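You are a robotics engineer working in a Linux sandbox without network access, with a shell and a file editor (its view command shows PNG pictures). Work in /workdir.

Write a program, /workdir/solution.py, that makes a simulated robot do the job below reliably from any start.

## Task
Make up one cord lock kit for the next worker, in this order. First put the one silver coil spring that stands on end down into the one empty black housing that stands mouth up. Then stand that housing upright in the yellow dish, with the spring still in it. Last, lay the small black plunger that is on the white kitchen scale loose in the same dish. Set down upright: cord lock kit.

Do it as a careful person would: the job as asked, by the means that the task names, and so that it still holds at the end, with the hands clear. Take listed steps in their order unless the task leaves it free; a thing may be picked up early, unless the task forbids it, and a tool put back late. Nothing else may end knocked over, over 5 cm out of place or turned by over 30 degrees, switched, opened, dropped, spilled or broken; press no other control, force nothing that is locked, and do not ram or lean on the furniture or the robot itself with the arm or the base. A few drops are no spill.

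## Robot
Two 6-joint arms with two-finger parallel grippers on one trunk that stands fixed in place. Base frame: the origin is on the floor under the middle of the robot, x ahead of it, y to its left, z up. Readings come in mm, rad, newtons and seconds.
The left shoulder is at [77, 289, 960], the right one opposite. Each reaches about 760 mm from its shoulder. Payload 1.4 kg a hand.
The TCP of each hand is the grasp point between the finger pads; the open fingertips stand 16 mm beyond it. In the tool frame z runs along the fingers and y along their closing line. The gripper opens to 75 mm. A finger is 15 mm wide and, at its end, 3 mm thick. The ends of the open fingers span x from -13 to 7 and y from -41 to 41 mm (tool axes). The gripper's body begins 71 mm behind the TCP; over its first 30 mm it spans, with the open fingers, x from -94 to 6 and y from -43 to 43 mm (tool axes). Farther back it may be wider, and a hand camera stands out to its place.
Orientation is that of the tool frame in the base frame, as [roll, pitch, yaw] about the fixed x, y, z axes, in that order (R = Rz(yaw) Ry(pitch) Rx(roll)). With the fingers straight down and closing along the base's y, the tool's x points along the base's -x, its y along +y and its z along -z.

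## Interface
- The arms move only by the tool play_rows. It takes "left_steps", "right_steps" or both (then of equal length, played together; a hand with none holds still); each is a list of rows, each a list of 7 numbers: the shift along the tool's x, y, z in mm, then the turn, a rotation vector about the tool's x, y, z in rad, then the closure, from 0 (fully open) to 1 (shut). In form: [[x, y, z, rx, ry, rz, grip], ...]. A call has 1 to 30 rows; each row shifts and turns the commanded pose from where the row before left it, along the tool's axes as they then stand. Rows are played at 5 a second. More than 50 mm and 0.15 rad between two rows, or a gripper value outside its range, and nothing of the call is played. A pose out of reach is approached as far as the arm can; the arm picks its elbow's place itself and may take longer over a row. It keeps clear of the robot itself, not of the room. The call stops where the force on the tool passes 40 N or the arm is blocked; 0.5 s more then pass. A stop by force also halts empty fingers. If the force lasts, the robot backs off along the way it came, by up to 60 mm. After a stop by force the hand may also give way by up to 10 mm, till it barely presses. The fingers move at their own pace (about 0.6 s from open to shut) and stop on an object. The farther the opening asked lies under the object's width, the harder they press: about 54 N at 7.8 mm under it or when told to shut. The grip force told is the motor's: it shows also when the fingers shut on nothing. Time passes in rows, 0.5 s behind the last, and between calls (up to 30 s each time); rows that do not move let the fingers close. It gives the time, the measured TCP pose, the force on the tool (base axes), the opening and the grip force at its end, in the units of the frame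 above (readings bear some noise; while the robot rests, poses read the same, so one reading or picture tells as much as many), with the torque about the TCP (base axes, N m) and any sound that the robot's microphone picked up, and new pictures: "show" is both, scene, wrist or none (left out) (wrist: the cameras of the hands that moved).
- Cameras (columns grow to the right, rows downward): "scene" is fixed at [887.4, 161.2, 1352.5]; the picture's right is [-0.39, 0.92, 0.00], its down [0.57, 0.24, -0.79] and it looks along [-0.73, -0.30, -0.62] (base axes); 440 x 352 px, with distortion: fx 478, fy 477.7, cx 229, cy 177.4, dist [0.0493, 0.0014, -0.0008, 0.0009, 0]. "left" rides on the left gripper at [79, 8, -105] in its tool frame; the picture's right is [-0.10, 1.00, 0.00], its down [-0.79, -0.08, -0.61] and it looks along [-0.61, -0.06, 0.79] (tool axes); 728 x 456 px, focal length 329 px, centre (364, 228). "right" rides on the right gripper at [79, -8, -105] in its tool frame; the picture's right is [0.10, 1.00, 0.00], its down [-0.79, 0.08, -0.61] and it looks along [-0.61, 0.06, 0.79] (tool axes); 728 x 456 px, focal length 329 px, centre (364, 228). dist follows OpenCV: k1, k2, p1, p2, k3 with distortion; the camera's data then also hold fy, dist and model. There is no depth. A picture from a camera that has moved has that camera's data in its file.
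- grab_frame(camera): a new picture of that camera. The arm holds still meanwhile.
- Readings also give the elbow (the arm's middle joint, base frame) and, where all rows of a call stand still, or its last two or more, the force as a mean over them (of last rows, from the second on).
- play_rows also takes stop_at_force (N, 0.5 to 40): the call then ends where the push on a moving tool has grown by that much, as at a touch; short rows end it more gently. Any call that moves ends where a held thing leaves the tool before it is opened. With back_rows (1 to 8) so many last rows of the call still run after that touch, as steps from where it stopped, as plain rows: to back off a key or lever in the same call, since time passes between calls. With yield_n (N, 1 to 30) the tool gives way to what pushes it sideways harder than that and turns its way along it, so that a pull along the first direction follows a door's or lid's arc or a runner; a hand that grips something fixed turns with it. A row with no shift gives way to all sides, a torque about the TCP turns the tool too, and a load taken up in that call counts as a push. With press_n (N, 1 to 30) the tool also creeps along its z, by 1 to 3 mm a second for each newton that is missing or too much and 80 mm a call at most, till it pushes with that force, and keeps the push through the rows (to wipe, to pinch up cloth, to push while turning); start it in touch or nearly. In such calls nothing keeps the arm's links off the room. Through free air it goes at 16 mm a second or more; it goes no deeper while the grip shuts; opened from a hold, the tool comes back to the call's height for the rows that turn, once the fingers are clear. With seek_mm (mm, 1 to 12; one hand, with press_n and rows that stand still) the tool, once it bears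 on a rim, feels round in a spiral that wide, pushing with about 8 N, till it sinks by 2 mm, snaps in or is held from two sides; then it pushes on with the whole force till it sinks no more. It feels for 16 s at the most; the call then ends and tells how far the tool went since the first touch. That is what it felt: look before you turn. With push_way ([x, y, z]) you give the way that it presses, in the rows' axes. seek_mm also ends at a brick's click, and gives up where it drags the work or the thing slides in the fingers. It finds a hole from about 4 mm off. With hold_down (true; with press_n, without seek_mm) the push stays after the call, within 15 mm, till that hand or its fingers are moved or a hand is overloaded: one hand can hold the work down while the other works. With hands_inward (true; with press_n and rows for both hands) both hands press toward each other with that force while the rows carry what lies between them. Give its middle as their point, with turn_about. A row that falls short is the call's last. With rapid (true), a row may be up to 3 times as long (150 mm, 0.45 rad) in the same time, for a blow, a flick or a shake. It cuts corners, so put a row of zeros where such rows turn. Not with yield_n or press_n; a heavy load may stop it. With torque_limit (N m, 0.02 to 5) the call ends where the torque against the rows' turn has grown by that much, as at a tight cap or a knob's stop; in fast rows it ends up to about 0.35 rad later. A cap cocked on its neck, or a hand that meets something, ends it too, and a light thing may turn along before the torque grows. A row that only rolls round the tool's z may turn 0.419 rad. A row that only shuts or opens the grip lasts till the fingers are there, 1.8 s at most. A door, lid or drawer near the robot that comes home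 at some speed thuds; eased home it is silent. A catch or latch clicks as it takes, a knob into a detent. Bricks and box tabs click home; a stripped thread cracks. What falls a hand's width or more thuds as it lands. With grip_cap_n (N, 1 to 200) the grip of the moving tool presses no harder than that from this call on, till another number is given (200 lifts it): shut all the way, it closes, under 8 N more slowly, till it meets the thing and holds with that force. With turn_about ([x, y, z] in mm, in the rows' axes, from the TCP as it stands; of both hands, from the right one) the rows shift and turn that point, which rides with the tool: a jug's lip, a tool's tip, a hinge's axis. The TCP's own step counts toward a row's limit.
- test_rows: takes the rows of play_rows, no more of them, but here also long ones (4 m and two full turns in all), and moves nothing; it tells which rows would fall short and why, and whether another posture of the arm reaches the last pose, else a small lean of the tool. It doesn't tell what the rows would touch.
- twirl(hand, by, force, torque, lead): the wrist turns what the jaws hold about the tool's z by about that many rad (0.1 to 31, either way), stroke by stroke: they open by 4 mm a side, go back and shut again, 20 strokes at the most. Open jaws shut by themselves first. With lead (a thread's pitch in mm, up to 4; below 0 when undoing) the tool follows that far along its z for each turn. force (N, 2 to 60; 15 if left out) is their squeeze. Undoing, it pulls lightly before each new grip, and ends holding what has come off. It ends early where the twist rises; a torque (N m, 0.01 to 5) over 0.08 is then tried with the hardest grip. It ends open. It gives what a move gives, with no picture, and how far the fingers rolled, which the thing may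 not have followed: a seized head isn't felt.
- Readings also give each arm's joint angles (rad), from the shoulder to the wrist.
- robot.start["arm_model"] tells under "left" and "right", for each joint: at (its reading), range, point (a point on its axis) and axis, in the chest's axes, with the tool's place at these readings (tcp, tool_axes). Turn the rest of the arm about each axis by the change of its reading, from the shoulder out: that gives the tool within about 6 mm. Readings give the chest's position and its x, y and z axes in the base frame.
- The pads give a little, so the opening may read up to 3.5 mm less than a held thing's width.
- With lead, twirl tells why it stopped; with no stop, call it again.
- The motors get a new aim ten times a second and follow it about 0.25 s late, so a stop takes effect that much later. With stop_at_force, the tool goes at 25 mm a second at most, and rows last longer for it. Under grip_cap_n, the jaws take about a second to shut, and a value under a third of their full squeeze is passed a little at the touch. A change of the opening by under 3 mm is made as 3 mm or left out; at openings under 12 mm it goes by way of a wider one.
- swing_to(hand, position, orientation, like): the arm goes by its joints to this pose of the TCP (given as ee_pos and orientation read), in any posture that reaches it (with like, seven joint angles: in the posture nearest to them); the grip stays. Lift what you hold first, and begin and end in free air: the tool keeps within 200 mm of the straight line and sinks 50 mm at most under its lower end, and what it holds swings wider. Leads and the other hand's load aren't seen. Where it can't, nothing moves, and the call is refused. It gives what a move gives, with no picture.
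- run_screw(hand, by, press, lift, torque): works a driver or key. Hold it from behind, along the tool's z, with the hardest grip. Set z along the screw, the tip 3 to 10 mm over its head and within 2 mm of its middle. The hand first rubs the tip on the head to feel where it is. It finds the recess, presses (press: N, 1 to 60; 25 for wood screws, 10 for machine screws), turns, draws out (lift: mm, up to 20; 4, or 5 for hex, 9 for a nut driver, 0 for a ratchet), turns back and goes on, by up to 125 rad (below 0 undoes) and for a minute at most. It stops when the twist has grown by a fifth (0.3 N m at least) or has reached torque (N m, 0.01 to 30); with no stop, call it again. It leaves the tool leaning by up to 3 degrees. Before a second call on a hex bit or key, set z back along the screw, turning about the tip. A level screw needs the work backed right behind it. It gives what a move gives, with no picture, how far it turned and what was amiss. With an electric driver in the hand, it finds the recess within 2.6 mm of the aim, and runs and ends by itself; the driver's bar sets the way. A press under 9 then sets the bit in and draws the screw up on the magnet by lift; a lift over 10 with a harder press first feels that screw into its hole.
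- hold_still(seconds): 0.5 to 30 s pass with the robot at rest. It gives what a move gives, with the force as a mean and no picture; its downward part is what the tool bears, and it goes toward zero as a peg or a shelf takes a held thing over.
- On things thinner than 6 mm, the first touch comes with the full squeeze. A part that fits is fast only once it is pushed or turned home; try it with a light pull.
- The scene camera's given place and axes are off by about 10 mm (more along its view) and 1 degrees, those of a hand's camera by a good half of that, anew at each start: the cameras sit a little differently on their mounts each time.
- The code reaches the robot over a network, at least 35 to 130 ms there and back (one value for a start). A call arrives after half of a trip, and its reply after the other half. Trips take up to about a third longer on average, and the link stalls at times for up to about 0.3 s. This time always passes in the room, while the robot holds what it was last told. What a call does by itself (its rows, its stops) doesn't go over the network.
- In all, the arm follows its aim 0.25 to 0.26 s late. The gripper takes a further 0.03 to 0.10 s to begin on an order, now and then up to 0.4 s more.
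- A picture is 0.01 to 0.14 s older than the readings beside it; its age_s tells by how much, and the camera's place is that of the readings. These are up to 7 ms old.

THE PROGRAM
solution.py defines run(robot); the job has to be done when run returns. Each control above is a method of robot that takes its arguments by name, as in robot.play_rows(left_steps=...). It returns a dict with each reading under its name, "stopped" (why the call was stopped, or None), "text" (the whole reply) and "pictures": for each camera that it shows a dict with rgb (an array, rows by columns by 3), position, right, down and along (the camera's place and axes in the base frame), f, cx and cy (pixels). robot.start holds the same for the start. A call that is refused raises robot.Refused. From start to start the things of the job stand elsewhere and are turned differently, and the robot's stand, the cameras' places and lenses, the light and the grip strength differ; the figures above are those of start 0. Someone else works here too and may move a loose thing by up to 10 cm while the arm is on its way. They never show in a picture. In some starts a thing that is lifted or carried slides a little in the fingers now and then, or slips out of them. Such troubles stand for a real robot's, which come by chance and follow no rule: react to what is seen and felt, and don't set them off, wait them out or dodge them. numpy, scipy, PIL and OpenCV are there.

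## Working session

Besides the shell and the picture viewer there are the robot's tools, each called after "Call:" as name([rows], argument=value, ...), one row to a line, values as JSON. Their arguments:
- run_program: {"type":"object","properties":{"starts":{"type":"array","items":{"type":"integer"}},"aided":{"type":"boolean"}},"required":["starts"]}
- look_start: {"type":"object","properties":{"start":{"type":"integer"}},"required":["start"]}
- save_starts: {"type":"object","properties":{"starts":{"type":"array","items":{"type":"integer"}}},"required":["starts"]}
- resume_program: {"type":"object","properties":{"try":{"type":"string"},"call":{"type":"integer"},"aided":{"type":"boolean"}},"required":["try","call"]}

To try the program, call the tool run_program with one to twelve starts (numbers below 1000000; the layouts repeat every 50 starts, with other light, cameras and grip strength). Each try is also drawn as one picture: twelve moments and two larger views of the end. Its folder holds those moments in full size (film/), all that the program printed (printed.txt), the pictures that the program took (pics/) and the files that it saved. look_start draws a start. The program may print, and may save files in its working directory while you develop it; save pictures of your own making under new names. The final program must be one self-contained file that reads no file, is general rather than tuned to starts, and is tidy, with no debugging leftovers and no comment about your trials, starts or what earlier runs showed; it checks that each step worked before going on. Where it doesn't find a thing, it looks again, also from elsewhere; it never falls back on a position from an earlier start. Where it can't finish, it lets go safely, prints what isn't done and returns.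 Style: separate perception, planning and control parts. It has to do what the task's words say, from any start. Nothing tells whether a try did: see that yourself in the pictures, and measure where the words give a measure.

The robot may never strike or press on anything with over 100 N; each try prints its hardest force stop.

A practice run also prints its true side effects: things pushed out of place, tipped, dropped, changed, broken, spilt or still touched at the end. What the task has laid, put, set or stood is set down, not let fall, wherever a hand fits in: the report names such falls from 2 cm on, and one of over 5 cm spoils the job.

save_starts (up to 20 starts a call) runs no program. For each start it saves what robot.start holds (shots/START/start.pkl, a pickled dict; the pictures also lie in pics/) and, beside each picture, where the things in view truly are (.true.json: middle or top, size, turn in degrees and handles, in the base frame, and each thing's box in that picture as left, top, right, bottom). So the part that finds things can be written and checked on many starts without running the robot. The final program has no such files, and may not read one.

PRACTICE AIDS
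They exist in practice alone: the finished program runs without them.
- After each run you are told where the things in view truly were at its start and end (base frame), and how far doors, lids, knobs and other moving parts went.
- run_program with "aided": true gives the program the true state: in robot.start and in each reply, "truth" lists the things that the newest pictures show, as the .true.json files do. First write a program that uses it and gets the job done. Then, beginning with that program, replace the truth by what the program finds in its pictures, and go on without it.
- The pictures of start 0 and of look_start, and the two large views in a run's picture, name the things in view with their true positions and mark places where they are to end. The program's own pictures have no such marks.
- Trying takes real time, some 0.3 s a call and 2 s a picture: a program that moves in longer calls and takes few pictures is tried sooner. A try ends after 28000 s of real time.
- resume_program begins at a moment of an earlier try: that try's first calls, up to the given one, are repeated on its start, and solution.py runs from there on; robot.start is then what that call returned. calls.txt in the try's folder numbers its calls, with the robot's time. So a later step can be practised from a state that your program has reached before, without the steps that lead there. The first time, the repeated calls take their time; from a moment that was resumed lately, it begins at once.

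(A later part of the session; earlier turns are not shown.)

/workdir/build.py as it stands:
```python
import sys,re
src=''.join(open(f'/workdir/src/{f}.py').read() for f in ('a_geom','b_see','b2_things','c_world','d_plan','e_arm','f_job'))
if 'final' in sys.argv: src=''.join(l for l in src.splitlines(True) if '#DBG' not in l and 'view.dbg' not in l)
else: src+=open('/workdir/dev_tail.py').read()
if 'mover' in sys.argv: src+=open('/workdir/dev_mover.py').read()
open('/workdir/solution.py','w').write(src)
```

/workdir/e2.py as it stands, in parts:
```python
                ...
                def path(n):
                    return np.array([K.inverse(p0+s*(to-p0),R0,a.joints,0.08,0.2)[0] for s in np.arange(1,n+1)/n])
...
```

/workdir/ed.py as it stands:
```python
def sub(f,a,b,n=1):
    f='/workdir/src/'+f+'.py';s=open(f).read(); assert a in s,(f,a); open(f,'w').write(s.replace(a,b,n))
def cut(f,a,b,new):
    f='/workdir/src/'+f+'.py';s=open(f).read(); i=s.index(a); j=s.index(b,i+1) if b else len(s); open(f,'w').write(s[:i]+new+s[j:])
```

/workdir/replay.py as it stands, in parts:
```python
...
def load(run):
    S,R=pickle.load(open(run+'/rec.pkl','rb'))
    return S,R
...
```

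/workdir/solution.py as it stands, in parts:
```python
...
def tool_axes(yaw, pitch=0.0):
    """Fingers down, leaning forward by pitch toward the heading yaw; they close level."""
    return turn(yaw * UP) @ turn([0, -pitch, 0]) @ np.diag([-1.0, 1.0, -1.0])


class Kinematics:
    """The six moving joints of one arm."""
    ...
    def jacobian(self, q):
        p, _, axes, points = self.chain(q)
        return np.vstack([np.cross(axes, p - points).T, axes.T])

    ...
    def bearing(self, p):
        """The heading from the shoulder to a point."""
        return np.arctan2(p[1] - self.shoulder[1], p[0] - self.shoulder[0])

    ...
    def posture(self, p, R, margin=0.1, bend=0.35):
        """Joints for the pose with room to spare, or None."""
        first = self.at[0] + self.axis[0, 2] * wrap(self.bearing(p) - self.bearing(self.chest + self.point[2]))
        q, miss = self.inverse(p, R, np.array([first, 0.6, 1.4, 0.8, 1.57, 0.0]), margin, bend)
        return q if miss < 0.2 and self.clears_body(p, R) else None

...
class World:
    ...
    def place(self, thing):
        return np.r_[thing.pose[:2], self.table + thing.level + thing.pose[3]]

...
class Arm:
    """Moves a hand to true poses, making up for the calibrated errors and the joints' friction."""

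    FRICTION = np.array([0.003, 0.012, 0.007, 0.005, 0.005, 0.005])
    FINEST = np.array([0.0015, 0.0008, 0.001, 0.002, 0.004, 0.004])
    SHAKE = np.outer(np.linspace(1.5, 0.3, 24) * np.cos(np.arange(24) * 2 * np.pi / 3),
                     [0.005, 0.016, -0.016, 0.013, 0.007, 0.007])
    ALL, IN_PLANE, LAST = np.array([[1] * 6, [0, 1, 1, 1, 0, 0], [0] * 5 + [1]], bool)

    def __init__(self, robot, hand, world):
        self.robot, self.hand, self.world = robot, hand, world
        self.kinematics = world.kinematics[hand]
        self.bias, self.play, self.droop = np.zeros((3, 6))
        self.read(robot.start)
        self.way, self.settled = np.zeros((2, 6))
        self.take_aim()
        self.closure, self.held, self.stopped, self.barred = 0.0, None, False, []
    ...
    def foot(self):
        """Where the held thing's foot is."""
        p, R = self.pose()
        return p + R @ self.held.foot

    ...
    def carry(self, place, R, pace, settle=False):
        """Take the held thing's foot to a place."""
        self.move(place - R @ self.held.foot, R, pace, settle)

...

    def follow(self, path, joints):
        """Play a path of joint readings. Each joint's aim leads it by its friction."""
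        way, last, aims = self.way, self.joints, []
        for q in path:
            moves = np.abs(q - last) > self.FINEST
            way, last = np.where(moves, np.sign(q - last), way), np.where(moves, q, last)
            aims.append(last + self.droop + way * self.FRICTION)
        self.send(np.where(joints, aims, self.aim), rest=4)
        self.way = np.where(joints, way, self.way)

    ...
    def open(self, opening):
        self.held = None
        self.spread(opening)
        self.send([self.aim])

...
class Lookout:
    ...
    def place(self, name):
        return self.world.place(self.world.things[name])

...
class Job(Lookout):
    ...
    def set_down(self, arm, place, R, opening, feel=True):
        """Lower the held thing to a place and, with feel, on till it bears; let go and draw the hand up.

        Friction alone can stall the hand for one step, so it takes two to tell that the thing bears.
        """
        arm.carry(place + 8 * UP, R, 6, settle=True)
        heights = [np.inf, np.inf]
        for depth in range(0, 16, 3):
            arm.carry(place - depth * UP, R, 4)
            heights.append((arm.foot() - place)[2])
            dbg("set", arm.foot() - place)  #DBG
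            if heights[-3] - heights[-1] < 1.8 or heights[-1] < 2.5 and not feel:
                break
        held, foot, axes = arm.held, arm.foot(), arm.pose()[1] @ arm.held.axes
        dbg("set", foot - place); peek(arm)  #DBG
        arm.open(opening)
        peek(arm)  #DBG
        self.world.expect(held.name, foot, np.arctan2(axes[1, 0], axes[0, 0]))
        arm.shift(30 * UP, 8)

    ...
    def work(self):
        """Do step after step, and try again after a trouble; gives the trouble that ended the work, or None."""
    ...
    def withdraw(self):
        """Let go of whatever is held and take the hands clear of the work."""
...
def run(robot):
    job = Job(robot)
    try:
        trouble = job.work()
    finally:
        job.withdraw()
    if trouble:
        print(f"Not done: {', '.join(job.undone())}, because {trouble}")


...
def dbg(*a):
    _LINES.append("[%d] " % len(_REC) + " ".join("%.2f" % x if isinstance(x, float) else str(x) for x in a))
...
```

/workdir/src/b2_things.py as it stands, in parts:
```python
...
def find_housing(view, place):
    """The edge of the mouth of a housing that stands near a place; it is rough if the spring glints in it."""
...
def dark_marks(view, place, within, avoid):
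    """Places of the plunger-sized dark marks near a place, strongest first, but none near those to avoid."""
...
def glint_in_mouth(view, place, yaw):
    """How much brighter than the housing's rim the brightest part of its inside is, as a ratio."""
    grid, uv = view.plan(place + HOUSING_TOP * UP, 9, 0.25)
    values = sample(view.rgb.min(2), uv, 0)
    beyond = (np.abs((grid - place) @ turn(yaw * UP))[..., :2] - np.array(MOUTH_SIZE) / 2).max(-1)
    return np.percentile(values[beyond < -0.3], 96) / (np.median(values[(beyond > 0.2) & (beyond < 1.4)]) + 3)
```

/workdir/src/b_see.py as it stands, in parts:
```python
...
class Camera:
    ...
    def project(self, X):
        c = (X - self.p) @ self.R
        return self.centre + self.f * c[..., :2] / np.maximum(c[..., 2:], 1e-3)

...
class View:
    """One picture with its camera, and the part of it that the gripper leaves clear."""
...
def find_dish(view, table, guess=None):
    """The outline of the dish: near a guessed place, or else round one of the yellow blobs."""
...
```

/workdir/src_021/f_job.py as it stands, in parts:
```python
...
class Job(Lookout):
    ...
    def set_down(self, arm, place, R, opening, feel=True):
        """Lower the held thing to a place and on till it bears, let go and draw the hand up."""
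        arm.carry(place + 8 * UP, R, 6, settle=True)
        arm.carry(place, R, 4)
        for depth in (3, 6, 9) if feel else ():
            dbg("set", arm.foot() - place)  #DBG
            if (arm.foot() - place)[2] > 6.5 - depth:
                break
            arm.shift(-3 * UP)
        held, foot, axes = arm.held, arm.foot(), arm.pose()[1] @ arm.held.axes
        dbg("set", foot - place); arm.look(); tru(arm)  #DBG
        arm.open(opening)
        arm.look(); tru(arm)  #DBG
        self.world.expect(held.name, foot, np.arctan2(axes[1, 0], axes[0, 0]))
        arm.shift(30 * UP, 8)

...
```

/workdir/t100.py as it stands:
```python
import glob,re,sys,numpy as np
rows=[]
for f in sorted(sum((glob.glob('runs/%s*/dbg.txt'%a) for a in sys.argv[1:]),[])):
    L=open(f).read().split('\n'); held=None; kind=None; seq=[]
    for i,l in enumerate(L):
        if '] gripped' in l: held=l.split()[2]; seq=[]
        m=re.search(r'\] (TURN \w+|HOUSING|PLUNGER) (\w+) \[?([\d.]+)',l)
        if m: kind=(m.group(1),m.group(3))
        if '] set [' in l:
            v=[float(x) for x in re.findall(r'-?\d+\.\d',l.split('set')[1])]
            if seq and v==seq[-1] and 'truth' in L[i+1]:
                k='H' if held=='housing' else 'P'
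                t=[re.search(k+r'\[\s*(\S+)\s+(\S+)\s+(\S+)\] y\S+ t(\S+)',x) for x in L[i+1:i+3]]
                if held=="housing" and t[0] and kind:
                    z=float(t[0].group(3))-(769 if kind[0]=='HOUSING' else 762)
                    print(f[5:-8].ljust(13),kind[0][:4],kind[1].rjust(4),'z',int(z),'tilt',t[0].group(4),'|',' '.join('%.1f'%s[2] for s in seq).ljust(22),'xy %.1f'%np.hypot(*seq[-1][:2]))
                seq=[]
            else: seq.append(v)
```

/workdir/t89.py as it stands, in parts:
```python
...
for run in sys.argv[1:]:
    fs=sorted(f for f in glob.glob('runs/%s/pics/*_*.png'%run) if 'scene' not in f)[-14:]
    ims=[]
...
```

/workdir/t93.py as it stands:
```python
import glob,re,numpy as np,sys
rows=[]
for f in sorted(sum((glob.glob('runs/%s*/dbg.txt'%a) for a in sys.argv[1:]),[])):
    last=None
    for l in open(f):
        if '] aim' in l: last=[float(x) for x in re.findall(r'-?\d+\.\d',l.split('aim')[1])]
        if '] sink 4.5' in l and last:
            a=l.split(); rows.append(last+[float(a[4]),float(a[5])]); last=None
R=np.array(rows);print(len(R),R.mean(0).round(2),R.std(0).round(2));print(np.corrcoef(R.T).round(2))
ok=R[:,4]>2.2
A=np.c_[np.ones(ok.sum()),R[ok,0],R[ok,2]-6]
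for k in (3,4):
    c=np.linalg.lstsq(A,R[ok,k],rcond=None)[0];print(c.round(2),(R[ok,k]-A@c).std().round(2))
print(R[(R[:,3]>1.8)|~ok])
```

```bash
cd /workdir; python - <<'E'
from ed import *
cut('f_job','        heights = [np.inf, np.inf]\n','        held, foot, axes = arm.held','''        arm.carry(place, R, 4)
        heights = [np.inf, np.inf, arm.foot()[2]]
        for _ in range(6):
            dbg("set", arm.foot() - place)  #DBG
            if heights[-3] - heights[-1] < 1.8 or heights[-1] < place[2] + 2.5 and not feel:
                break
            arm.press(3)
            heights.append(arm.foot()[2])
''')
sub('e_arm','''    ALL, IN_PLANE, LAST = np.array([[1] * 6, [0, 1, 1, 1, 0, 0], [0] * 5 + [1]], bool)
''','''    ALL, IN_PLANE, SHOULDER, LAST = np.array([[1] * 6, [0, 1, 1, 1, 0, 0], [0, 1, 0, 0, 0, 0], [0] * 5 + [1]], bool)
''')
sub('e_arm','''    def follow(self, path, joints):''','''    def press(self, by):
        """Aim so many mm lower with the shoulder alone, which pushes down without sliding."""
        lever = -self.kinematics.jacobian(self.joints)[2, 1]
        aimed = np.maximum(self.aim - self.droop - self.FRICTION, self.joints)
        self.follow([aimed + by / lever], self.SHOULDER)

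    def follow(self, path, joints):''')
E
python build.py; python - <<'E'
import solution as S,pickle,numpy as np
st=pickle.load(open('/workdir/shots/3/start.pkl','rb'))
for h in S.HANDS:
    k=S.Kinematics(st,h); q=k.posture(np.array([550,0,780.]),S.tool_axes(k.bearing([550,0]),0.3)); print(h,q,k.jacobian(q)[:3,1])
E
```

```text
Traceback (most recent call last):
  File "<stdin>", line 4, in <module>
  File "/workdir/solution.py", line 75, in jacobian
    p, _, axes, points = self.chain(q)
                         ~~~~~~~~~~^^^
  File "/workdir/solution.py", line 64, in chain
    for axis, point, change in zip(self.axis, self.point, q - self.at):
                                                          ~~^~~~~~~~~
TypeError: unsupported operand type(s) for -: 'NoneType' and 'float'
```

Call:
run_program(starts=[698,566,564,501,508,519,520,534], aided=true)

```text
start 698: the program ran to its end; ended at 810 s after 422 calls; force stops 0; side effects: none; picture: runs/059_start698/film.png
truly, at the start (base frame, mm): coil spring middle [469.0, -61.0, 758.0], turned -159.0 degrees; housing pocket top [480.0, -19.0, 752.0], turned -7.0 degrees; cord lock housing with spring middle [480.0, -19.0, 762.0], turned -7.0 degrees; yellow dish top [782.0, -37.0, 757.0], turned -177.0 degrees; cord lock plunger middle [585.0, 120.0, 771.0], turned 90.0 degrees; kitchen scale middle [619.0, 150.0, 759.0], turned 90.0 degrees
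truly, at the end (base frame, mm): housing pocket top [747.0, -55.0, 759.0], turned 19.0 degrees; cord lock housing with spring middle [747.0, -55.0, 769.0], turned 19.0 degrees; yellow dish top [753.0, -36.0, 757.0], turned -171.0 degrees; cord lock plunger middle [740.0, -25.0, 760.0], turned 111.0 degrees
truly, parts that move: kitchen scale tare button slides from 0 (shut) to 2 (open) mm: -0 at the start, -0 to -0 on the way, -0 at the end; cord lock button slides from 0 (shut) to 4 (open) mm: -0 at the start, -0 to -0 on the way, -0 at the end

start 566: the program ran to its end; ended at 522 s after 255 calls; force stops 0; side effects: none; picture: runs/059_start566/film.png
truly, at the start (base frame, mm): coil spring middle [426.0, -119.0, 758.0], turned -59.0 degrees; housing pocket top [559.0, -20.0, 752.0], turned 90.0 degrees; cord lock housing with spring middle [559.0, -20.0, 762.0], turned 90.0 degrees; yellow dish top [702.0, -33.0, 757.0], turned -79.0 degrees; cord lock plunger middle [545.0, 120.0, 771.0], turned 90.0 degrees; kitchen scale middle [579.0, 150.0, 759.0], turned 90.0 degrees
truly, at the end (base frame, mm): housing pocket top [666.0, -61.0, 759.0], turned 22.0 degrees; cord lock housing with spring middle [666.0, -61.0, 769.0], turned 22.0 degrees; yellow dish top [672.0, -42.0, 757.0], turned -72.0 degrees; cord lock plunger middle [658.0, -29.0, 760.0], turned 61.0 degrees; cord lock housing middle [615.0, 527.0, 756.0], turned 79.0 degrees; cord lock plunger middle [606.0, 555.0, 753.0], turned 119.0 degrees; cord lock plunger middle [630.0, 509.0, 753.0], turned 169.0 degrees; cord lock housing middle [640.0, 490.0, 756.0], turned 119.0 degrees; kitchen scale middle [579.0, 150.0, 759.0], turned 90.0 degrees; cord lock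 plunger middle [624.0, 551.0, 759.0], turned -11.0 degrees; cord lock plunger middle [608.0, 576.0, 755.0], turned 146.0 degrees; cord lock plunger middle [639.0, 539.0, 759.0], turned -151.0 degrees; cord lock plunger middle [643.0, 521.0, 753.0], turned 29.0 degrees; cord lock housing middle [665.0, 480.0, 756.0], turned 46.0 degrees
truly, parts that move: kitchen scale tare button slides from 0 (shut) to 2 (open) mm: -0 at the start, -0 to -0 on the way, -0 at the end

start 564: the program ran to its end; ended at 604 s after 304 calls; force stops 0; side effects: none; picture: runs/059_start564/film.png
truly, at the start (base frame, mm): coil spring middle [458.0, -169.0, 758.0], turned -61.0 degrees; housing pocket top [446.0, -63.0, 752.0], turned 61.0 degrees; cord lock housing with spring middle [446.0, -63.0, 762.0], turned 61.0 degrees; yellow dish top [718.0, -25.0, 757.0], turned -168.0 degrees; cord lock plunger middle [561.0, 120.0, 771.0], turned 90.0 degrees; kitchen scale middle [595.0, 150.0, 759.0], turned 90.0 degrees
truly, at the end (base frame, mm): housing pocket top [683.0, -59.0, 759.0], turned 22.0 degrees; cord lock housing with spring middle [683.0, -59.0, 769.0], turned 22.0 degrees; yellow dish top [689.0, -39.0, 757.0], turned -170.0 degrees; cord lock plunger middle [674.0, -29.0, 760.0], turned 113.0 degrees
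truly, parts that move: kitchen scale tare button slides from 0 (shut) to 2 (open) mm: -0 at the start, -0 to -0 on the way, -0 at the end; cord lock button slides from 0 (shut) to 4 (open) mm: -0 at the start, -0 to -0 on the way, -0 at the end

start 501: the program ran to its end; ended at 519 s after 250 calls; force stops 0; side effects: none; picture: runs/059_start501/film.png
truly, at the start (base frame, mm): coil spring middle [468.0, -225.0, 758.0], turned -161.0 degrees; housing pocket top [393.0, -80.0, 752.0], turned -117.0 degrees; cord lock housing with spring middle [393.0, -80.0, 762.0], turned -117.0 degrees; yellow dish top [533.0, -80.0, 757.0], turned 167.0 degrees; cord lock plunger middle [481.0, 70.0, 771.0], turned 90.0 degrees; yellow parts dish middle [533.0, -80.0, 769.0], turned 167.0 degrees; kitchen scale middle [515.0, 100.0, 759.0], turned 90.0 degrees; kitchen scale tare button middle [601.0, 155.0, 769.0], slid to -0.0 (shut 0.0, open 2.0)
truly, at the end (base frame, mm): housing pocket top [532.0, -98.0, 759.0], turned -155.0 degrees; cord lock housing with spring middle [532.0, -98.0, 769.0], turned -155.0 degrees; yellow dish top [533.0, -80.0, 757.0], turned 167.0 degrees; cord lock plunger middle [521.0, -68.0, 760.0], turned 95.0 degrees; kitchen scale middle [515.0, 100.0, 759.0], turned 90.0 degrees
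truly, parts that move: kitchen scale tare button slides from 0 (shut) to 2 (open) mm: -0 at the start, -0 to -0 on the way, -0 at the end

start 508: the program ran to its end; ended at 467 s after 222 calls; force stops 0; side effects: none; picture: runs/059_start508/film.png
truly, at the start (base frame, mm): coil spring middle [344.0, -158.0, 758.0], turned -25.0 degrees; housing pocket top [456.0, -158.0, 752.0], turned -114.0 degrees; cord lock housing with spring middle [456.0, -158.0, 762.0], turned -114.0 degrees; yellow dish top [681.0, -128.0, 757.0], turned 164.0 degrees; cord lock plunger middle [416.0, 11.0, 771.0], turned 90.0 degrees; kitchen scale middle [450.0, 41.0, 759.0], turned 90.0 degrees; kitchen scale tare button middle [536.0, 96.0, 769.0], slid to -0.0 (shut 0.0, open 2.0); bottle cap middle [650.0, 191.0, 940.0], turned 90.0 degrees; green drinking bottle middle [650.0, 191.0, 849.0], turned 90.0 degrees; hand brush middle [750.0, -249.0, 789.0], turned 180.0 degrees
truly, at the end (base frame, mm): coil spring middle [672.0, -147.0, 768.0], turned -29.0 degrees; housing pocket top [671.0, -147.0, 759.0], turned -165.0 degrees; cord lock housing with spring middle [671.0, -147.0, 769.0], turned -165.0 degrees; yellow dish top [681.0, -128.0, 757.0], turned 165.0 degrees; cord lock plunger middle [662.0, -116.0, 760.0], turned 86.0 degrees; bottle cap middle [650.0, 191.0, 940.0], turned 90.0 degrees; green drinking bottle middle [650.0, 191.0, 849.0], turned 90.0 degrees; kitchen scale tare button middle [536.0, 96.0, 769.0], slid to -0.0 (shut 0.0, open 2.0); kitchen scale middle [450.0, 41.0, 759.0], turned 90.0 degrees
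truly, parts that move: kitchen scale tare button slides from 0 (shut) to 2 (open) mm: -0 at the start, -0 to -0 on the way, -0 at the end

start 519: the program ran to its end; ended at 521 s after 248 calls; force stops 0; side effects: none; picture: runs/059_start519/film.png
truly, at the start (base frame, mm): coil spring middle [402.0, -263.0, 758.0], turned 117.0 degrees; housing pocket top [429.0, -17.0, 752.0], turned 169.0 degrees; cord lock housing with spring middle [429.0, -17.0, 762.0], turned 169.0 degrees; yellow dish top [652.0, -78.0, 757.0], turned -152.0 degrees; cord lock plunger middle [490.0, 70.0, 771.0], turned 90.0 degrees; kitchen scale middle [524.0, 100.0, 759.0], turned 90.0 degrees; kitchen scale tare button middle [610.0, 155.0, 769.0], slid to -0.0 (shut 0.0, open 2.0); yellow parts dish middle [652.0, -78.0, 769.0], turned -152.0 degrees
truly, at the end (base frame, mm): housing pocket top [647.0, -97.0, 759.0], turned -160.0 degrees; cord lock housing with spring middle [647.0, -97.0, 769.0], turned -160.0 degrees; yellow dish top [652.0, -78.0, 757.0], turned -152.0 degrees; cord lock plunger middle [627.0, -77.0, 760.0], turned 111.0 degrees; kitchen scale middle [524.0, 100.0, 759.0], turned 90.0 degrees
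truly, parts that move: kitchen scale tare button slides from 0 (shut) to 2 (open) mm: -0 at the start, -0 to -0 on the way, -0 at the end

start 520: the program ran to its end; ended at 441 s after 207 calls; force stops 0; side effects: none; picture: runs/059_start520/film.png
truly, at the start (base frame, mm): coil spring middle [365.0, -75.0, 758.0], turned -72.0 degrees; housing pocket top [328.0, -21.0, 752.0], turned -9.0 degrees; cord lock housing with spring middle [328.0, -21.0, 762.0], turned -9.0 degrees; yellow dish top [594.0, -24.0, 757.0], turned 171.0 degrees; cord lock plunger middle [419.0, 120.0, 771.0], turned 90.0 degrees; kitchen scale middle [453.0, 150.0, 759.0], turned 90.0 degrees; yellow parts dish middle [594.0, -24.0, 769.0], turned 171.0 degrees; kitchen scale tare button middle [539.0, 205.0, 769.0], slid to -0.0 (shut 0.0, open 2.0); hand brush middle [753.0, -140.0, 789.0], turned 180.0 degrees; green drinking bottle middle [653.0, 300.0, 849.0], turned 90.0 degrees
truly, at the end (base frame, mm): coil spring middle [590.0, -46.0, 768.0], turned -76.0 degrees; housing pocket top [591.0, -45.0, 759.0], turned 26.0 degrees; cord lock housing with spring middle [591.0, -45.0, 769.0], turned 26.0 degrees; yellow dish top [594.0, -24.0, 757.0], turned 171.0 degrees; cord lock plunger middle [576.0, -20.0, 760.0], turned 97.0 degrees; kitchen scale middle [453.0, 150.0, 759.0], turned 90.0 degrees; kitchen scale tare button middle [539.0, 205.0, 769.0], slid to -0.0 (shut 0.0, open 2.0); green drinking bottle middle [653.0, 300.0, 849.0], turned 90.0 degrees; cord lock housing middle [615.0, 527.0, 756.0], turned 79.0 degrees; cord lock plunger middle [606.0, 555.0, 753.0], turned 119.0 degrees; cord lock plunger middle [630.0, 509.0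, 753.0], turned 169.0 degrees; cord lock housing middle [640.0, 490.0, 756.0], turned 119.0 degrees; cord lock plunger middle [624.0, 551.0, 759.0], turned -11.0 degrees; cord lock plunger middle [608.0, 576.0, 755.0], turned 146.0 degrees; cord lock plunger middle [624.0, 551.0, 753.0], turned -74.0 degrees; cord lock plunger middle [639.0, 539.0, 759.0], turned -151.0 degrees
truly, parts that move: kitchen scale tare button slides from 0 (shut) to 2 (open) mm: -0 at the start, -0 to -0 on the way, -0 at the end

start 534: the program ran to its end; ended at 434 s after 207 calls; force stops 0; side effects: none; picture: runs/059_start534/film.png
truly, at the start (base frame, mm): coil spring middle [354.0, -120.0, 758.0], turned 136.0 degrees; housing pocket top [339.0, -192.0, 752.0], turned 69.0 degrees; cord lock housing with spring middle [339.0, -192.0, 762.0], turned 69.0 degrees; yellow dish top [633.0, -111.0, 757.0], turned -172.0 degrees; cord lock plunger middle [366.0, 30.0, 771.0], turned 90.0 degrees; kitchen scale middle [400.0, 60.0, 759.0], turned 90.0 degrees; kitchen scale tare button middle [486.0, 115.0, 769.0], slid to -0.0 (shut 0.0, open 2.0); bottle cap middle [600.0, 210.0, 940.0], turned 90.0 degrees; hand brush middle [700.0, -230.0, 789.0], turned 180.0 degrees; green drinking bottle middle [600.0, 210.0, 849.0], turned 90.0 degrees; yellow parts dish middle [633.0, -111.0, 769.0], turned -172.0 degrees
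truly, at the end (base frame, mm): coil spring middle [627.0, -130.0, 768.0], turned 114.0 degrees; housing pocket top [627.0, -130.0, 759.0], turned 19.0 degrees; cord lock housing with spring middle [627.0, -130.0, 769.0], turned 19.0 degrees; yellow dish top [633.0, -111.0, 757.0], turned -172.0 degrees; cord lock plunger middle [612.0, -100.0, 760.0], turned 112.0 degrees; bottle cap middle [600.0, 210.0, 940.0], turned 90.0 degrees; green drinking bottle middle [600.0, 210.0, 849.0], turned 90.0 degrees; kitchen scale tare button middle [486.0, 115.0, 769.0], slid to -0.0 (shut 0.0, open 2.0); kitchen scale middle [400.0, 60.0, 759.0], turned 90.0 degrees; cord lock housing middle [640.0, 490.0, 756.0], turned 119.0 degrees
truly, parts that move: kitchen scale tare button slides from 0 (shut) to 2 (open) mm: -0 at the start, -0 to -0 on the way, -0 at the end
```

```bash
cd /workdir; python t100.py 059; ./ins.sh 059 | cut -c1-200; grep -h TROUBLE runs/059*/dbg.txt; cat runs/059*/printed.txt; grep -n "def press" -A6 src/e_arm.py; grep -n "def set_down" -A22 src/f_job.py
```

```text
059_start501  TURN 0.00 z 0 tilt 0 | 2.1 -0.8 -1.0 -1.2     xy 0.7
059_start501  HOUS 12.0 z 0 tilt 1 | 0.1 -0.1 -0.3          xy 1.4
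059_start508  TURN 0.00 z 0 tilt 0 | 0.3 -1.1 -1.3          xy 1.2
059_start508  HOUS 39.0 z 0 tilt 0 | 0.9 -0.8 -1.0 -1.1     xy 0.2
059_start519  TURN 0.00 z 0 tilt 1 | 1.1 0.8 0.7            xy 0.5
059_start519  HOUS 36.0 z 0 tilt 0 | 2.8 1.7 -0.5 -1.4 -1.7 xy 2.7
059_start520  TURN 0.00 z 0 tilt 0 | 1.3 -0.4 -0.5          xy 0.2
059_start520  HOUS 30.0 z 0 tilt 0 | 0.4 -1.9 -1.8 -2.0     xy 0.7
059_start534  TURN 0.00 z 0 tilt 1 | -0.6 -0.8 -1.0         xy 1.0
059_start534  HOUS 33.0 z 0 tilt 0 | 0.4 0.2 -0.1           xy 1.6
059_start564  TURN 0.00 z 0 tilt 0 | 0.7 -0.0 -0.4          xy 1.4
059_start564  HOUS 45.0 z 0 tilt 0 | 1.6 0.6 1.0            xy 1.6
059_start566  TURN 45.00 z 0 tilt 1 | 1.7 1.5 1.3            xy 6.0
059_start566  HOUS 45.0 z 0 tilt 0 | 3.4 3.4 3.2            xy 2.9
059_start698  TURN 9.00 z 0 tilt 0 | 1.4 0.3 -0.1           xy 0.3
059_start698  HOUS 42.0 z 0 tilt 0 | 2.1 -1.4 -1.7 -2.0     xy 1.1
== runs/059_start501 [63] SPRING right [ 0.0 -0.1]  pinch 0.00 glint  1.07 3.54 2.00 1.22
[104] aim [-0.8 -0.1 5.6] :: 4.50F:-3.0/1.6
[118] aim [0.3 0.0 7.3] :: 4.50F:-0.5/3.5 5.80T:0.6/5.1
== runs/059_start508 [62] SPRING right [ 0.0 -0.3]  pinch 0.00 glint  0.78 2.91 0.75 0.75
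[111] aim [-0.2 0.0 6.2] :: 4.50F:1.2/1.9 5.80F:1.6/4.3 5.80T:1.5/4.6 5.80T:-1.0/7.0 5.80T:0.9/4.3
== runs/059_start519 [64] SPRING right [0.0 0.5]  pinch 0.00 glint  1.75 2.31 1.80 1.55
[101] aim [-1.1 -0.1 5.2] :: 4.50F:-1.6/3.6 5.80T:-0.5/5.6
== runs/059_start520 [60] SPRING right [0.0 0.4]  pinch 0.00 glint  1.40 0.90 0.84 0.64
[97] aim [ 0.2 -0.0 5.7] :: 4.50F:-0.1/3.3 5.80T:-0.9/5.5 5.80T:0.7/6.2
== runs/059_start534 [64] SPRING right [0.0 0.3]  pinch 0.00 glint  2.45 3.06 3.53 2.08
[104] aim [-0.6 0.0 6.5] :: 4.50F:-1.0/4.6 5.80T:-0.7/6.2
== runs/059_start564 [58] SPRING right [0.0 0.3]  pinch 0.00 glint  1.25 0.78 0.85 0.79
[97] aim [-0.9 0.1 4.7] :: 4.50F:0.6/2.8 5.80F:1.3/8.0 5.80T:-0.4/5.3
== runs/059_start566 [62] SPRING right [0.0 0.9]  pinch 0.00 glint  0.76 0.75 0.79 0.75
[98] aim [-0.5 -0.1 7.7] :: 4.50F:-0.4/2.8 5.80F:-0.7/4.7 5.80T:-0.3/5.7
== runs/059_start698 [65] SPRING right [0.0 0.9]  pinch 0.00 glint  1.35 0.65 0.73 0.68
[111] aim [-0.7 0.0 5.1] :: 4.50F:0.0/3.5 5.80T:1.1/5.9 5.80T:0.6/6.1
98:    def press(self, by):
99-        """Aim so many mm lower with the shoulder alone, which pushes down without sliding."""
100-        lever = -self.kinematics.jacobian(self.joints)[2, 1]
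101-        aimed = np.maximum(self.aim - self.droop - self.FRICTION, self.joints)
102-        self.follow([aimed + by / lever], self.SHOULDER)
103-
104-    def follow(self, path, joints):
304:    def set_down(self, arm, place, R, opening, feel=True):
305-        """Lower the held thing to a place and, with feel, on till it bears; let go and draw the hand up.
306-
307-        Friction alone can stall the hand for one step, so it takes two to tell that the thing bears.
308-        """
309-        arm.carry(place + 8 * UP, R, 6, settle=True)
310-        arm.carry(place, R, 4)
311-        heights = [np.inf, np.inf, arm.foot()[2]]
312-        for _ in range(6):
313-            dbg("set", arm.foot() - place)  #DBG
314-            if heights[-3] - heights[-1] < 1.8 or heights[-1] < place[2] + 2.5 and not feel:
315-                break
316-            arm.press(3)
317-            heights.append(arm.foot()[2])
318-        held, foot, axes = arm.held, arm.foot(), arm.pose()[1] @ arm.held.axes
319-        dbg("set", foot - place); peek(arm)  #DBG
320-        arm.open(opening)
321-        peek(arm)  #DBG
322-        self.world.expect(held.name, foot, np.arctan2(axes[1, 0], axes[0, 0]))
323-        arm.shift(30 * UP, 8)
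324-
325-    def line_up(self, name, hand, spot=None):
326-        """Put a thing on a spot, or where it is, with its long side pointing along that hand's arm."""
```

```bash
cd /workdir; python - <<'E'
import solution as S,pickle,numpy as np
st=pickle.load(open('/workdir/shots/3/start.pkl','rb'))
for h,y in (('right',-100),('left',100)):
    k=S.Kinematics(st,h)
    for x,p in ((350,0),(500,0.3),(680,0.78)):
        q=k.posture(np.array([x,y,780.]),S.tool_axes(k.bearing([x,y]),p)); print(h,x,None if q is None else k.jacobian(q)[:3,1].round())
E
python t93.py 051 052 053 058 059; echo; python t93.py 04; grep -h "\] sink 4.5" runs/05[12389]*/dbg.txt | awk '{print $5,$6}' | sort -n | tr '\n' ';'
```

```text
right 350 [-148.0 -102.0 -332.0]
right 500 [-164.0  -75.0 -463.0]
right 680 [-171.0  -55.0 -632.0]
left 350 [-148.0  102.0 -332.0]
left 500 [-164.0   74.0 -463.0]
left 680 [-171.0   55.0 -631.0]
42 [-0.33 -0.05  6.   -0.55  3.39] [0.62 0.13 0.94 0.98 1.04]
[[ 1.    0.03  0.47  0.31  0.39]
 [ 0.03  1.    0.1  -0.11 -0.03]
 [ 0.47  0.1   1.    0.06 -0.03]
 [ 0.31 -0.11  0.06  1.    0.21]
 [ 0.39 -0.03 -0.03  0.21  1.  ]]
[-0.3   0.24  0.03] 0.64
[ 3.81  0.4  -0.21] 0.69
[[-1.4  -0.2   4.   -0.44  1.24]
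 [-0.7   0.1   6.   -3.57  1.58]
 [-0.6   0.3   6.6  -2.6   1.79]
 [-1.2  -0.2   7.   -1.61  0.79]
 [-0.8  -0.1   5.6  -3.    1.64]
 [-0.2   0.    6.2   1.2   1.88]]

65 [0.18 0.   6.1  0.49 3.32] [0.71 0.16 0.9  1.33 1.07]
[[ 1.    0.04  0.26  0.45 -0.01]
 [ 0.04  1.    0.19  0.02  0.15]
 [ 0.26  0.19  1.   -0.03  0.07]
 [ 0.45  0.02 -0.03  1.   -0.48]
 [-0.01  0.15  0.07 -0.48  1.  ]]
[ 0.16  1.09 -0.23] 1.03
[ 3.58 -0.19 -0.01] 0.84
[[ 0.5  -0.2   7.4   2.35  0.65]
 [ 0.    0.    7.1   3.33  0.96]
 [-1.4   0.    4.    2.7   1.26]
 [-0.3  -0.    4.6   0.51  1.06]
 [ 1.5  -0.1   7.1   1.95  2.76]
 [ 0.1   0.2   5.5   0.99  1.4 ]
 [-0.   -0.2   5.    0.36  1.34]
 [ 1.5  -0.1   6.    2.91  3.46]
 [ 1.1   0.1   4.7   5.18  3.69]
 [ 1.4  -0.1   6.3   5.3   2.72]]
-3.57 1.58;-3.00 1.64;-2.60 1.79;-1.77 3.33;-1.69 5.54;-1.64 3.57;-1.61 0.79;-1.32 4.58;-1.10 4.19;-0.98 4.56;-0.90 5.33;-0.88 4.12;-0.74 3.17;-0.74 3.55;-0.63 4.03;-0.60 4.25;-0.54 3.68;-0.53 4.35;-0.51 3.47;-0.51 3.82;-0.47 3.34;-0.44 1.24;-0.40 3.16;-0.36 2.84;-0.34 4.10;-0.15 2.28;-0.15 3.60;-0.12 3.34;-0.11 4.23;-0.06 2.65;0.00 2.88;0.03 3.48;0.04 4.19;0.07 3.36;0.13 3.47;0.20 3.15;0.49 2.59;0.64 2.83;0.71 4.87;0.79 3.88;1.01 3.76;1.20 1.88;
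```

```bash
cd /workdir; python - <<'E'
from ed import *
sub('f_job','''        trouble = job.work()
    finally:
        job.withdraw()
''','''        trouble = job.work()
    except Exception as error:
        trouble = f"of an unforeseen error: {error!r}"
    job.withdraw()
''')
E
python build.py final; awk 'length>120{print FILENAME": "FNR": "length}' solution.py; grep -n "dbg\|DBG\|tru(\|peek(\|truth\|open(\"" solution.py; python -c "import solution"; tail -14 solution.py; grep -n "#" solution.py; cp solution.py sol_060_final.py; rm -rf src_060; cp -r src src_060
```

```text
                 "laying the plunger in the dish": self.in_dish("plunger"),
                 "sliding the dish back": np.linalg.norm(self.dish_moved) <= DISH_LEEWAY}
        return [step for step, done in steps.items() if not done] or ["the last check of the kit"]


def run(robot):
    job = Job(robot)
    try:
        trouble = job.work()
    except Exception as error:
        trouble = f"of an unforeseen error: {error!r}"
    job.withdraw()
    if trouble:
        print(f"Not done: {', '.join(job.undone())}, because {trouble}")
12:# ---------------------------------------------------------------- geometry
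123:# ---------------------------------------------------------------- perception: shapes
156:# One finger in the tool frame; y counts outward from its pad.
171:# ---------------------------------------------------------------- perception: pictures
350:# ---------------------------------------------------------------- perception: the things
724:# ---------------------------------------------------------------- perception: calibration
924:# ---------------------------------------------------------------- planning
1194:# ---------------------------------------------------------------- control: one arm
1386:# ---------------------------------------------------------------- control: looking
1580:# ---------------------------------------------------------------- control: the job
1593:    SHORT = 0.4  # The spring is aimed that short of the mouth's middle, since a sinking hand drifts outward.
```

Call:
run_program(starts=[748,602,605,611,615,622,629,637])

```text
start 748: the program ran to its end; ended at 917 s after 434 calls; force stops 0; side effects: none; picture: runs/060_start748/film.png
truly, at the start (base frame, mm): coil spring middle [469.0, -61.0, 758.0], turned -159.0 degrees; housing pocket top [480.0, -19.0, 752.0], turned -7.0 degrees; cord lock housing with spring middle [480.0, -19.0, 762.0], turned -7.0 degrees; yellow dish top [782.0, -37.0, 757.0], turned -177.0 degrees; cord lock plunger middle [585.0, 120.0, 771.0], turned 90.0 degrees; kitchen scale middle [619.0, 150.0, 759.0], turned 90.0 degrees; kitchen scale tare button middle [705.0, 205.0, 769.0], slid to -0.0 (shut 0.0, open 2.0)
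truly, at the end (base frame, mm): housing pocket top [754.0, -53.0, 759.0], turned 30.0 degrees; cord lock housing with spring middle [754.0, -53.0, 769.0], turned 30.0 degrees; yellow dish top [759.0, -32.0, 757.0], turned -164.0 degrees; cord lock plunger middle [745.0, -26.0, 760.0], turned 102.0 degrees
truly, parts that move: kitchen scale tare button slides from 0 (shut) to 2 (open) mm: -0 at the start, -0 to -0 on the way, -0 at the end; cord lock button slides from 0 (shut) to 4 (open) mm: -0 at the start, -0 to -0 on the way, -0 at the end

start 602: the program ran to its end; ended at 427 s after 195 calls; force stops 0; side effects: none; picture: runs/060_start602/film.png
truly, at the start (base frame, mm): coil spring middle [371.0, -29.0, 758.0], turned 141.0 degrees; housing pocket top [456.0, 94.0, 752.0], turned -141.0 degrees; cord lock housing with spring middle [456.0, 94.0, 762.0], turned -141.0 degrees; yellow dish top [660.0, 175.0, 757.0], turned 138.0 degrees; cord lock plunger middle [416.0, 237.0, 771.0], turned 90.0 degrees; kitchen scale middle [450.0, 267.0, 759.0], turned 90.0 degrees; kitchen scale tare button middle [536.0, 322.0, 769.0], slid to -0.0 (shut 0.0, open 2.0); bottle cap middle [650.0, 417.0, 940.0], turned 90.0 degrees; yellow parts dish middle [660.0, 175.0, 769.0], turned 138.0 degrees; green drinking bottle middle [650.0, 417.0, 849.0], turned 90.0 degrees
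truly, at the end (base frame, mm): housing pocket top [645.0, 166.0, 759.0], turned 168.0 degrees; cord lock housing with spring middle [645.0, 166.0, 769.0], turned 168.0 degrees; yellow dish top [660.0, 175.0, 757.0], turned 138.0 degrees; cord lock plunger middle [652.0, 200.0, 760.0], turned 58.0 degrees; kitchen scale middle [450.0, 267.0, 759.0], turned 90.0 degrees; kitchen scale tare button middle [536.0, 322.0, 769.0], slid to -0.0 (shut 0.0, open 2.0); bottle cap middle [650.0, 417.0, 940.0], turned 90.0 degrees; green drinking bottle middle [650.0, 417.0, 849.0], turned 90.0 degrees
truly, parts that move: kitchen scale tare button slides from 0 (shut) to 2 (open) mm: -0 at the start, -0 to -0 on the way, -0 at the end

start 605: the program ran to its end; ended at 470 s after 216 calls; force stops 0; side effects: none; picture: runs/060_start605/film.png
truly, at the start (base frame, mm): coil spring middle [411.0, -25.0, 758.0], turned 45.0 degrees; housing pocket top [368.0, 61.0, 752.0], turned 133.0 degrees; cord lock housing with spring middle [368.0, 61.0, 762.0], turned 133.0 degrees; yellow dish top [610.0, 123.0, 757.0], turned -60.0 degrees; cord lock plunger middle [366.0, 240.0, 771.0], turned 90.0 degrees; kitchen scale middle [400.0, 270.0, 759.0], turned 90.0 degrees; kitchen scale tare button middle [486.0, 325.0, 769.0], slid to -0.0 (shut 0.0, open 2.0); bottle cap middle [600.0, 420.0, 940.0], turned 90.0 degrees; yellow parts dish middle [610.0, 123.0, 769.0], turned -60.0 degrees; green drinking bottle middle [600.0, 420.0, 849.0], turned 90.0 degrees; hand brush middle [700.0, -20.0, 789.0], turned 180.0 degrees
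truly, at the end (base frame, mm): housing pocket top [596.0, 113.0, 759.0], turned 162.0 degrees; cord lock housing with spring middle [596.0, 113.0, 769.0], turned 162.0 degrees; yellow dish top [610.0, 123.0, 757.0], turned -60.0 degrees; cord lock plunger middle [602.0, 147.0, 760.0], turned 48.0 degrees; kitchen scale middle [400.0, 270.0, 759.0], turned 90.0 degrees; kitchen scale tare button middle [486.0, 325.0, 769.0], slid to -0.0 (shut 0.0, open 2.0); green drinking bottle middle [600.0, 420.0, 849.0], turned 90.0 degrees
truly, parts that move: kitchen scale tare button slides from 0 (shut) to 2 (open) mm: -0 at the start, -0 to -0 on the way, -0 at the end; cord lock button slides from 0 (shut) to 4 (open) mm: -0 at the start, -0 to -0 on the way, -0 at the end

start 611: the program ran to its end; ended at 453 s after 202 calls; force stops 0; side effects: none; picture: runs/060_start611/film.png
truly, at the start (base frame, mm): coil spring middle [344.0, -36.0, 758.0], turned 19.0 degrees; housing pocket top [510.0, 30.0, 752.0], turned 90.0 degrees; cord lock housing with spring middle [510.0, 30.0, 762.0], turned 90.0 degrees; yellow dish top [607.0, 25.0, 757.0], turned -158.0 degrees; cord lock plunger middle [496.0, 170.0, 771.0], turned 90.0 degrees; kitchen scale middle [530.0, 200.0, 759.0], turned 90.0 degrees; kitchen scale tare button middle [616.0, 255.0, 769.0], slid to -0.0 (shut 0.0, open 2.0); yellow parts dish middle [607.0, 25.0, 769.0], turned -158.0 degrees
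truly, at the end (base frame, mm): housing pocket top [592.0, 19.0, 759.0], turned 152.0 degrees; cord lock housing with spring middle [592.0, 19.0, 769.0], turned 152.0 degrees; yellow dish top [607.0, 25.0, 757.0], turned -158.0 degrees; cord lock plunger middle [601.0, 47.0, 760.0], turned 64.0 degrees; kitchen scale middle [530.0, 200.0, 759.0], turned 90.0 degrees; kitchen scale tare button middle [616.0, 255.0, 769.0], slid to -0.0 (shut 0.0, open 2.0)
truly, parts that move: kitchen scale tare button slides from 0 (shut) to 2 (open) mm: -0 at the start, -0 to -0 on the way, -0 at the end

start 615: the program ran to its end; ended at 468 s after 218 calls; force stops 0; side effects: none; picture: runs/060_start615/film.png
truly, at the start (base frame, mm): coil spring middle [355.0, 83.0, 758.0], turned -72.0 degrees; housing pocket top [415.0, 101.0, 752.0], turned -150.0 degrees; cord lock housing with spring middle [415.0, 101.0, 762.0], turned -150.0 degrees; yellow dish top [358.0, -168.0, 757.0], turned 96.0 degrees; cord lock plunger middle [520.0, -24.0, 771.0], turned 0.0 degrees; yellow parts dish middle [358.0, -168.0, 769.0], turned 96.0 degrees; hand brush middle [260.0, -358.0, 789.0], turned 90.0 degrees; kitchen scale middle [550.0, -58.0, 759.0], turned 0.0 degrees; white parts dish middle [520.0, -330.0, 769.0], turned 0.0 degrees; kitchen scale tare button middle [605.0, -144.0, 769.0], slid to -0.0 (shut 0.0, open 2.0); green drinking bottle middle [700.0, -258.0, 849.0], turned 0.0 degrees
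truly, at the end (base frame, mm): housing pocket top [341.0, -168.0, 759.0], turned 121.0 degrees; cord lock housing with spring middle [341.0, -168.0, 769.0], turned 121.0 degrees; yellow dish top [358.0, -168.0, 757.0], turned 96.0 degrees; cord lock plunger middle [374.0, -164.0, 760.0], turned -65.0 degrees; hand brush middle [260.0, -358.0, 789.0], turned 90.0 degrees; yellow parts dish middle [358.0, -168.0, 769.0], turned 96.0 degrees; white parts dish middle [520.0, -330.0, 769.0], turned 0.0 degrees; bottle cap middle [700.0, -258.0, 940.0], turned 0.0 degrees
truly, parts that move: kitchen scale tare button slides from 0 (shut) to 2 (open) mm: -0 at the start, -0 to -0 on the way, -0 at the end

start 622: the program ran to its end; ended at 551 s after 246 calls; force stops 0; side effects: none; picture: runs/060_start622/film.png
truly, at the start (base frame, mm): coil spring middle [511.0, -130.0, 758.0], turned 90.0 degrees; housing pocket top [425.0, -85.0, 752.0], turned 152.0 degrees; cord lock housing with spring middle [425.0, -85.0, 762.0], turned 152.0 degrees; yellow dish top [669.0, -76.0, 757.0], turned -22.0 degrees; cord lock plunger middle [547.0, 70.0, 771.0], turned 90.0 degrees; yellow parts dish middle [669.0, -76.0, 769.0], turned -22.0 degrees; kitchen scale middle [581.0, 100.0, 759.0], turned 90.0 degrees
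truly, at the end (base frame, mm): housing pocket top [666.0, -95.0, 759.0], turned -160.0 degrees; cord lock housing with spring middle [666.0, -95.0, 769.0], turned -160.0 degrees; yellow dish top [669.0, -76.0, 757.0], turned -22.0 degrees; cord lock plunger middle [657.0, -65.0, 760.0], turned 110.0 degrees
truly, parts that move: kitchen scale tare button slides from 0 (shut) to 2 (open) mm: -0 at the start, -0 to -0 on the way, -0 at the end; cord lock button slides from 0 (shut) to 4 (open) mm: -0 at the start, -0 to -0 on the way, -0 at the end

start 629: the program ran to its end; ended at 413 s after 192 calls; force stops 0; side effects: none; picture: runs/060_start629/film.png
truly, at the start (base frame, mm): coil spring middle [283.0, -247.0, 758.0], turned 161.0 degrees; housing pocket top [416.0, -114.0, 752.0], turned -56.0 degrees; cord lock housing with spring middle [416.0, -114.0, 762.0], turned -56.0 degrees; yellow dish top [627.0, -71.0, 757.0], turned -130.0 degrees; cord lock plunger middle [378.0, 70.0, 771.0], turned 90.0 degrees; kitchen scale middle [412.0, 100.0, 759.0], turned 90.0 degrees; kitchen scale tare button middle [498.0, 155.0, 769.0], slid to -0.0 (shut 0.0, open 2.0); bottle cap middle [612.0, 250.0, 940.0], turned 90.0 degrees; green drinking bottle middle [612.0, 250.0, 849.0], turned 90.0 degrees; hand brush middle [712.0, -190.0, 789.0], turned 180.0 degrees; yellow parts dish middle [627.0, -71.0, 769.0], turned -130.0 degrees
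truly, at the end (base frame, mm): housing pocket top [622.0, -91.0, 759.0], turned 23.0 degrees; cord lock housing with spring middle [622.0, -91.0, 769.0], turned 23.0 degrees; yellow dish top [627.0, -71.0, 757.0], turned -130.0 degrees; cord lock plunger middle [602.0, -67.0, 760.0], turned 93.0 degrees; bottle cap middle [612.0, 250.0, 940.0], turned 90.0 degrees; kitchen scale tare button middle [498.0, 155.0, 769.0], slid to -0.0 (shut 0.0, open 2.0); green drinking bottle middle [612.0, 250.0, 849.0], turned 90.0 degrees; kitchen scale middle [412.0, 100.0, 759.0], turned 90.0 degrees
truly, parts that move: kitchen scale tare button slides from 0 (shut) to 2 (open) mm: -0 at the start, -0 to -0 on the way, -0 at the end

start 637: the program ran to its end; ended at 509 s after 218 calls; force stops 0; side effects: none; picture: runs/060_start637/film.png
truly, at the start (base frame, mm): coil spring middle [425.0, -108.0, 758.0], turned -10.0 degrees; housing pocket top [411.0, -38.0, 752.0], turned 10.0 degrees; cord lock housing with spring middle [411.0, -38.0, 762.0], turned 10.0 degrees; yellow dish top [615.0, -40.0, 757.0], turned -80.0 degrees; cord lock plunger middle [412.0, 120.0, 771.0], turned 90.0 degrees; kitchen scale middle [446.0, 150.0, 759.0], turned 90.0 degrees; kitchen scale tare button middle [532.0, 205.0, 769.0], slid to -0.0 (shut 0.0, open 2.0); yellow parts dish middle [615.0, -40.0, 769.0], turned -80.0 degrees; bottle cap middle [646.0, 300.0, 940.0], turned 90.0 degrees; green drinking bottle middle [646.0, 300.0, 849.0], turned 90.0 degrees
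truly, at the end (base frame, mm): coil spring middle [612.0, -58.0, 768.0], turned -17.0 degrees; housing pocket top [612.0, -58.0, 759.0], turned 25.0 degrees; cord lock housing with spring middle [612.0, -58.0, 769.0], turned 25.0 degrees; yellow dish top [615.0, -40.0, 757.0], turned -80.0 degrees; cord lock plunger middle [594.0, -36.0, 760.0], turned 95.0 degrees; kitchen scale middle [446.0, 150.0, 759.0], turned 90.0 degrees; bottle cap middle [646.0, 300.0, 940.0], turned 90.0 degrees; kitchen scale tare button middle [532.0, 205.0, 769.0], slid to -0.0 (shut 0.0, open 2.0); green drinking bottle middle [646.0, 300.0, 849.0], turned 90.0 degrees; cord lock housing middle [615.0, 527.0, 756.0], turned 79.0 degrees; cord lock plunger middle [606.0, 555.0, 753.0], turned 119.0 degrees; cord lock plunger middle [630.0, 509.0, 753.0], turned 169.0 degrees; cord lock housing middle [640.0, 490.0, 756.0], turned 119.0 degrees; cord lock plunger middle [608.0, 576.0, 755.0], turned 146.0 degrees; cord lock plunger middle [624.0, 551.0, 759.0], turned -11.0 degrees; cord lock plunger middle [624.0, 551.0, 753.0], turned -74.0 degrees
truly, parts that move: kitchen scale tare button slides from 0 (shut) to 2 (open) mm: -0 at the start, -0 to -0 on the way, -0 at the end
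```

```bash
cd /workdir; cat runs/060*/printed.txt; cat > t102.py <<'E'
# close crops of the housing's mouth in the dish: the three best views among the last pictures of each run
import json,sys,cv2,numpy as np,glob,os
import importlib.util
sp=importlib.util.spec_from_file_location('S','/workdir/sol_060_final.py');S=importlib.util.module_from_spec(sp);sp.loader.exec_module(S)
cells=[]
for run in sys.argv[1:]:
    fs=sorted(f for f in glob.glob('runs/%s/pics/*_*.png'%run) if 'scene' not in f); out=[]
    for f in fs[::-1][:45]:
        p=json.load(open(f[:-3]+'json')); p['rgb']=cv2.imread(f)[:,:,::-1]; v=S.View(p)
        d=S.find_dish(v,750)
        if d is None or np.linalg.norm(d.place-v.camera.p)>300: continue
        for m in S.dark_marks(v,d.place+12*S.UP,45,[])[:2]:
            e=S.find_housing(v,np.r_[m[:2],757.])
            if e is not None and e.likeness>0.58:
                g=S.glint_in_mouth(v,e.place,e.yaw); c=v.camera.project(e.place+18*S.UP).astype(int); w=26
                a=cv2.copyMakeBorder(p['rgb'][:,:,::-1].copy(),99,99,99,99,0)[c[1]-w+99:c[1]+w+99,c[0]-w+99:c[0]+w+99]
                a=cv2.resize((255*(a/255.)**.55).astype(np.uint8),None,fx=4,fy=4,interpolation=cv2.INTER_CUBIC)
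                cv2.putText(a,run[-3:]+' #'+os.path.basename(f)[:3],(2,14),0,.5,(255,0,0),1); out.append((g,a)); break
        if len(out)>=6: break
    out=[a for g,a in sorted(out,key=lambda x:-x[0])[:3]]
    cells+=out+[np.zeros((208,208,3),np.uint8)]*(3-len(out))
while len(cells)%6: cells.append(0*cells[0])
cv2.imwrite('m.png',np.vstack([np.hstack(cells[i:i+6]) for i in range(0,len(cells),6)]))
E
python t102.py $(cd runs; ls -d 060_*)
```

```text
(no output)
```

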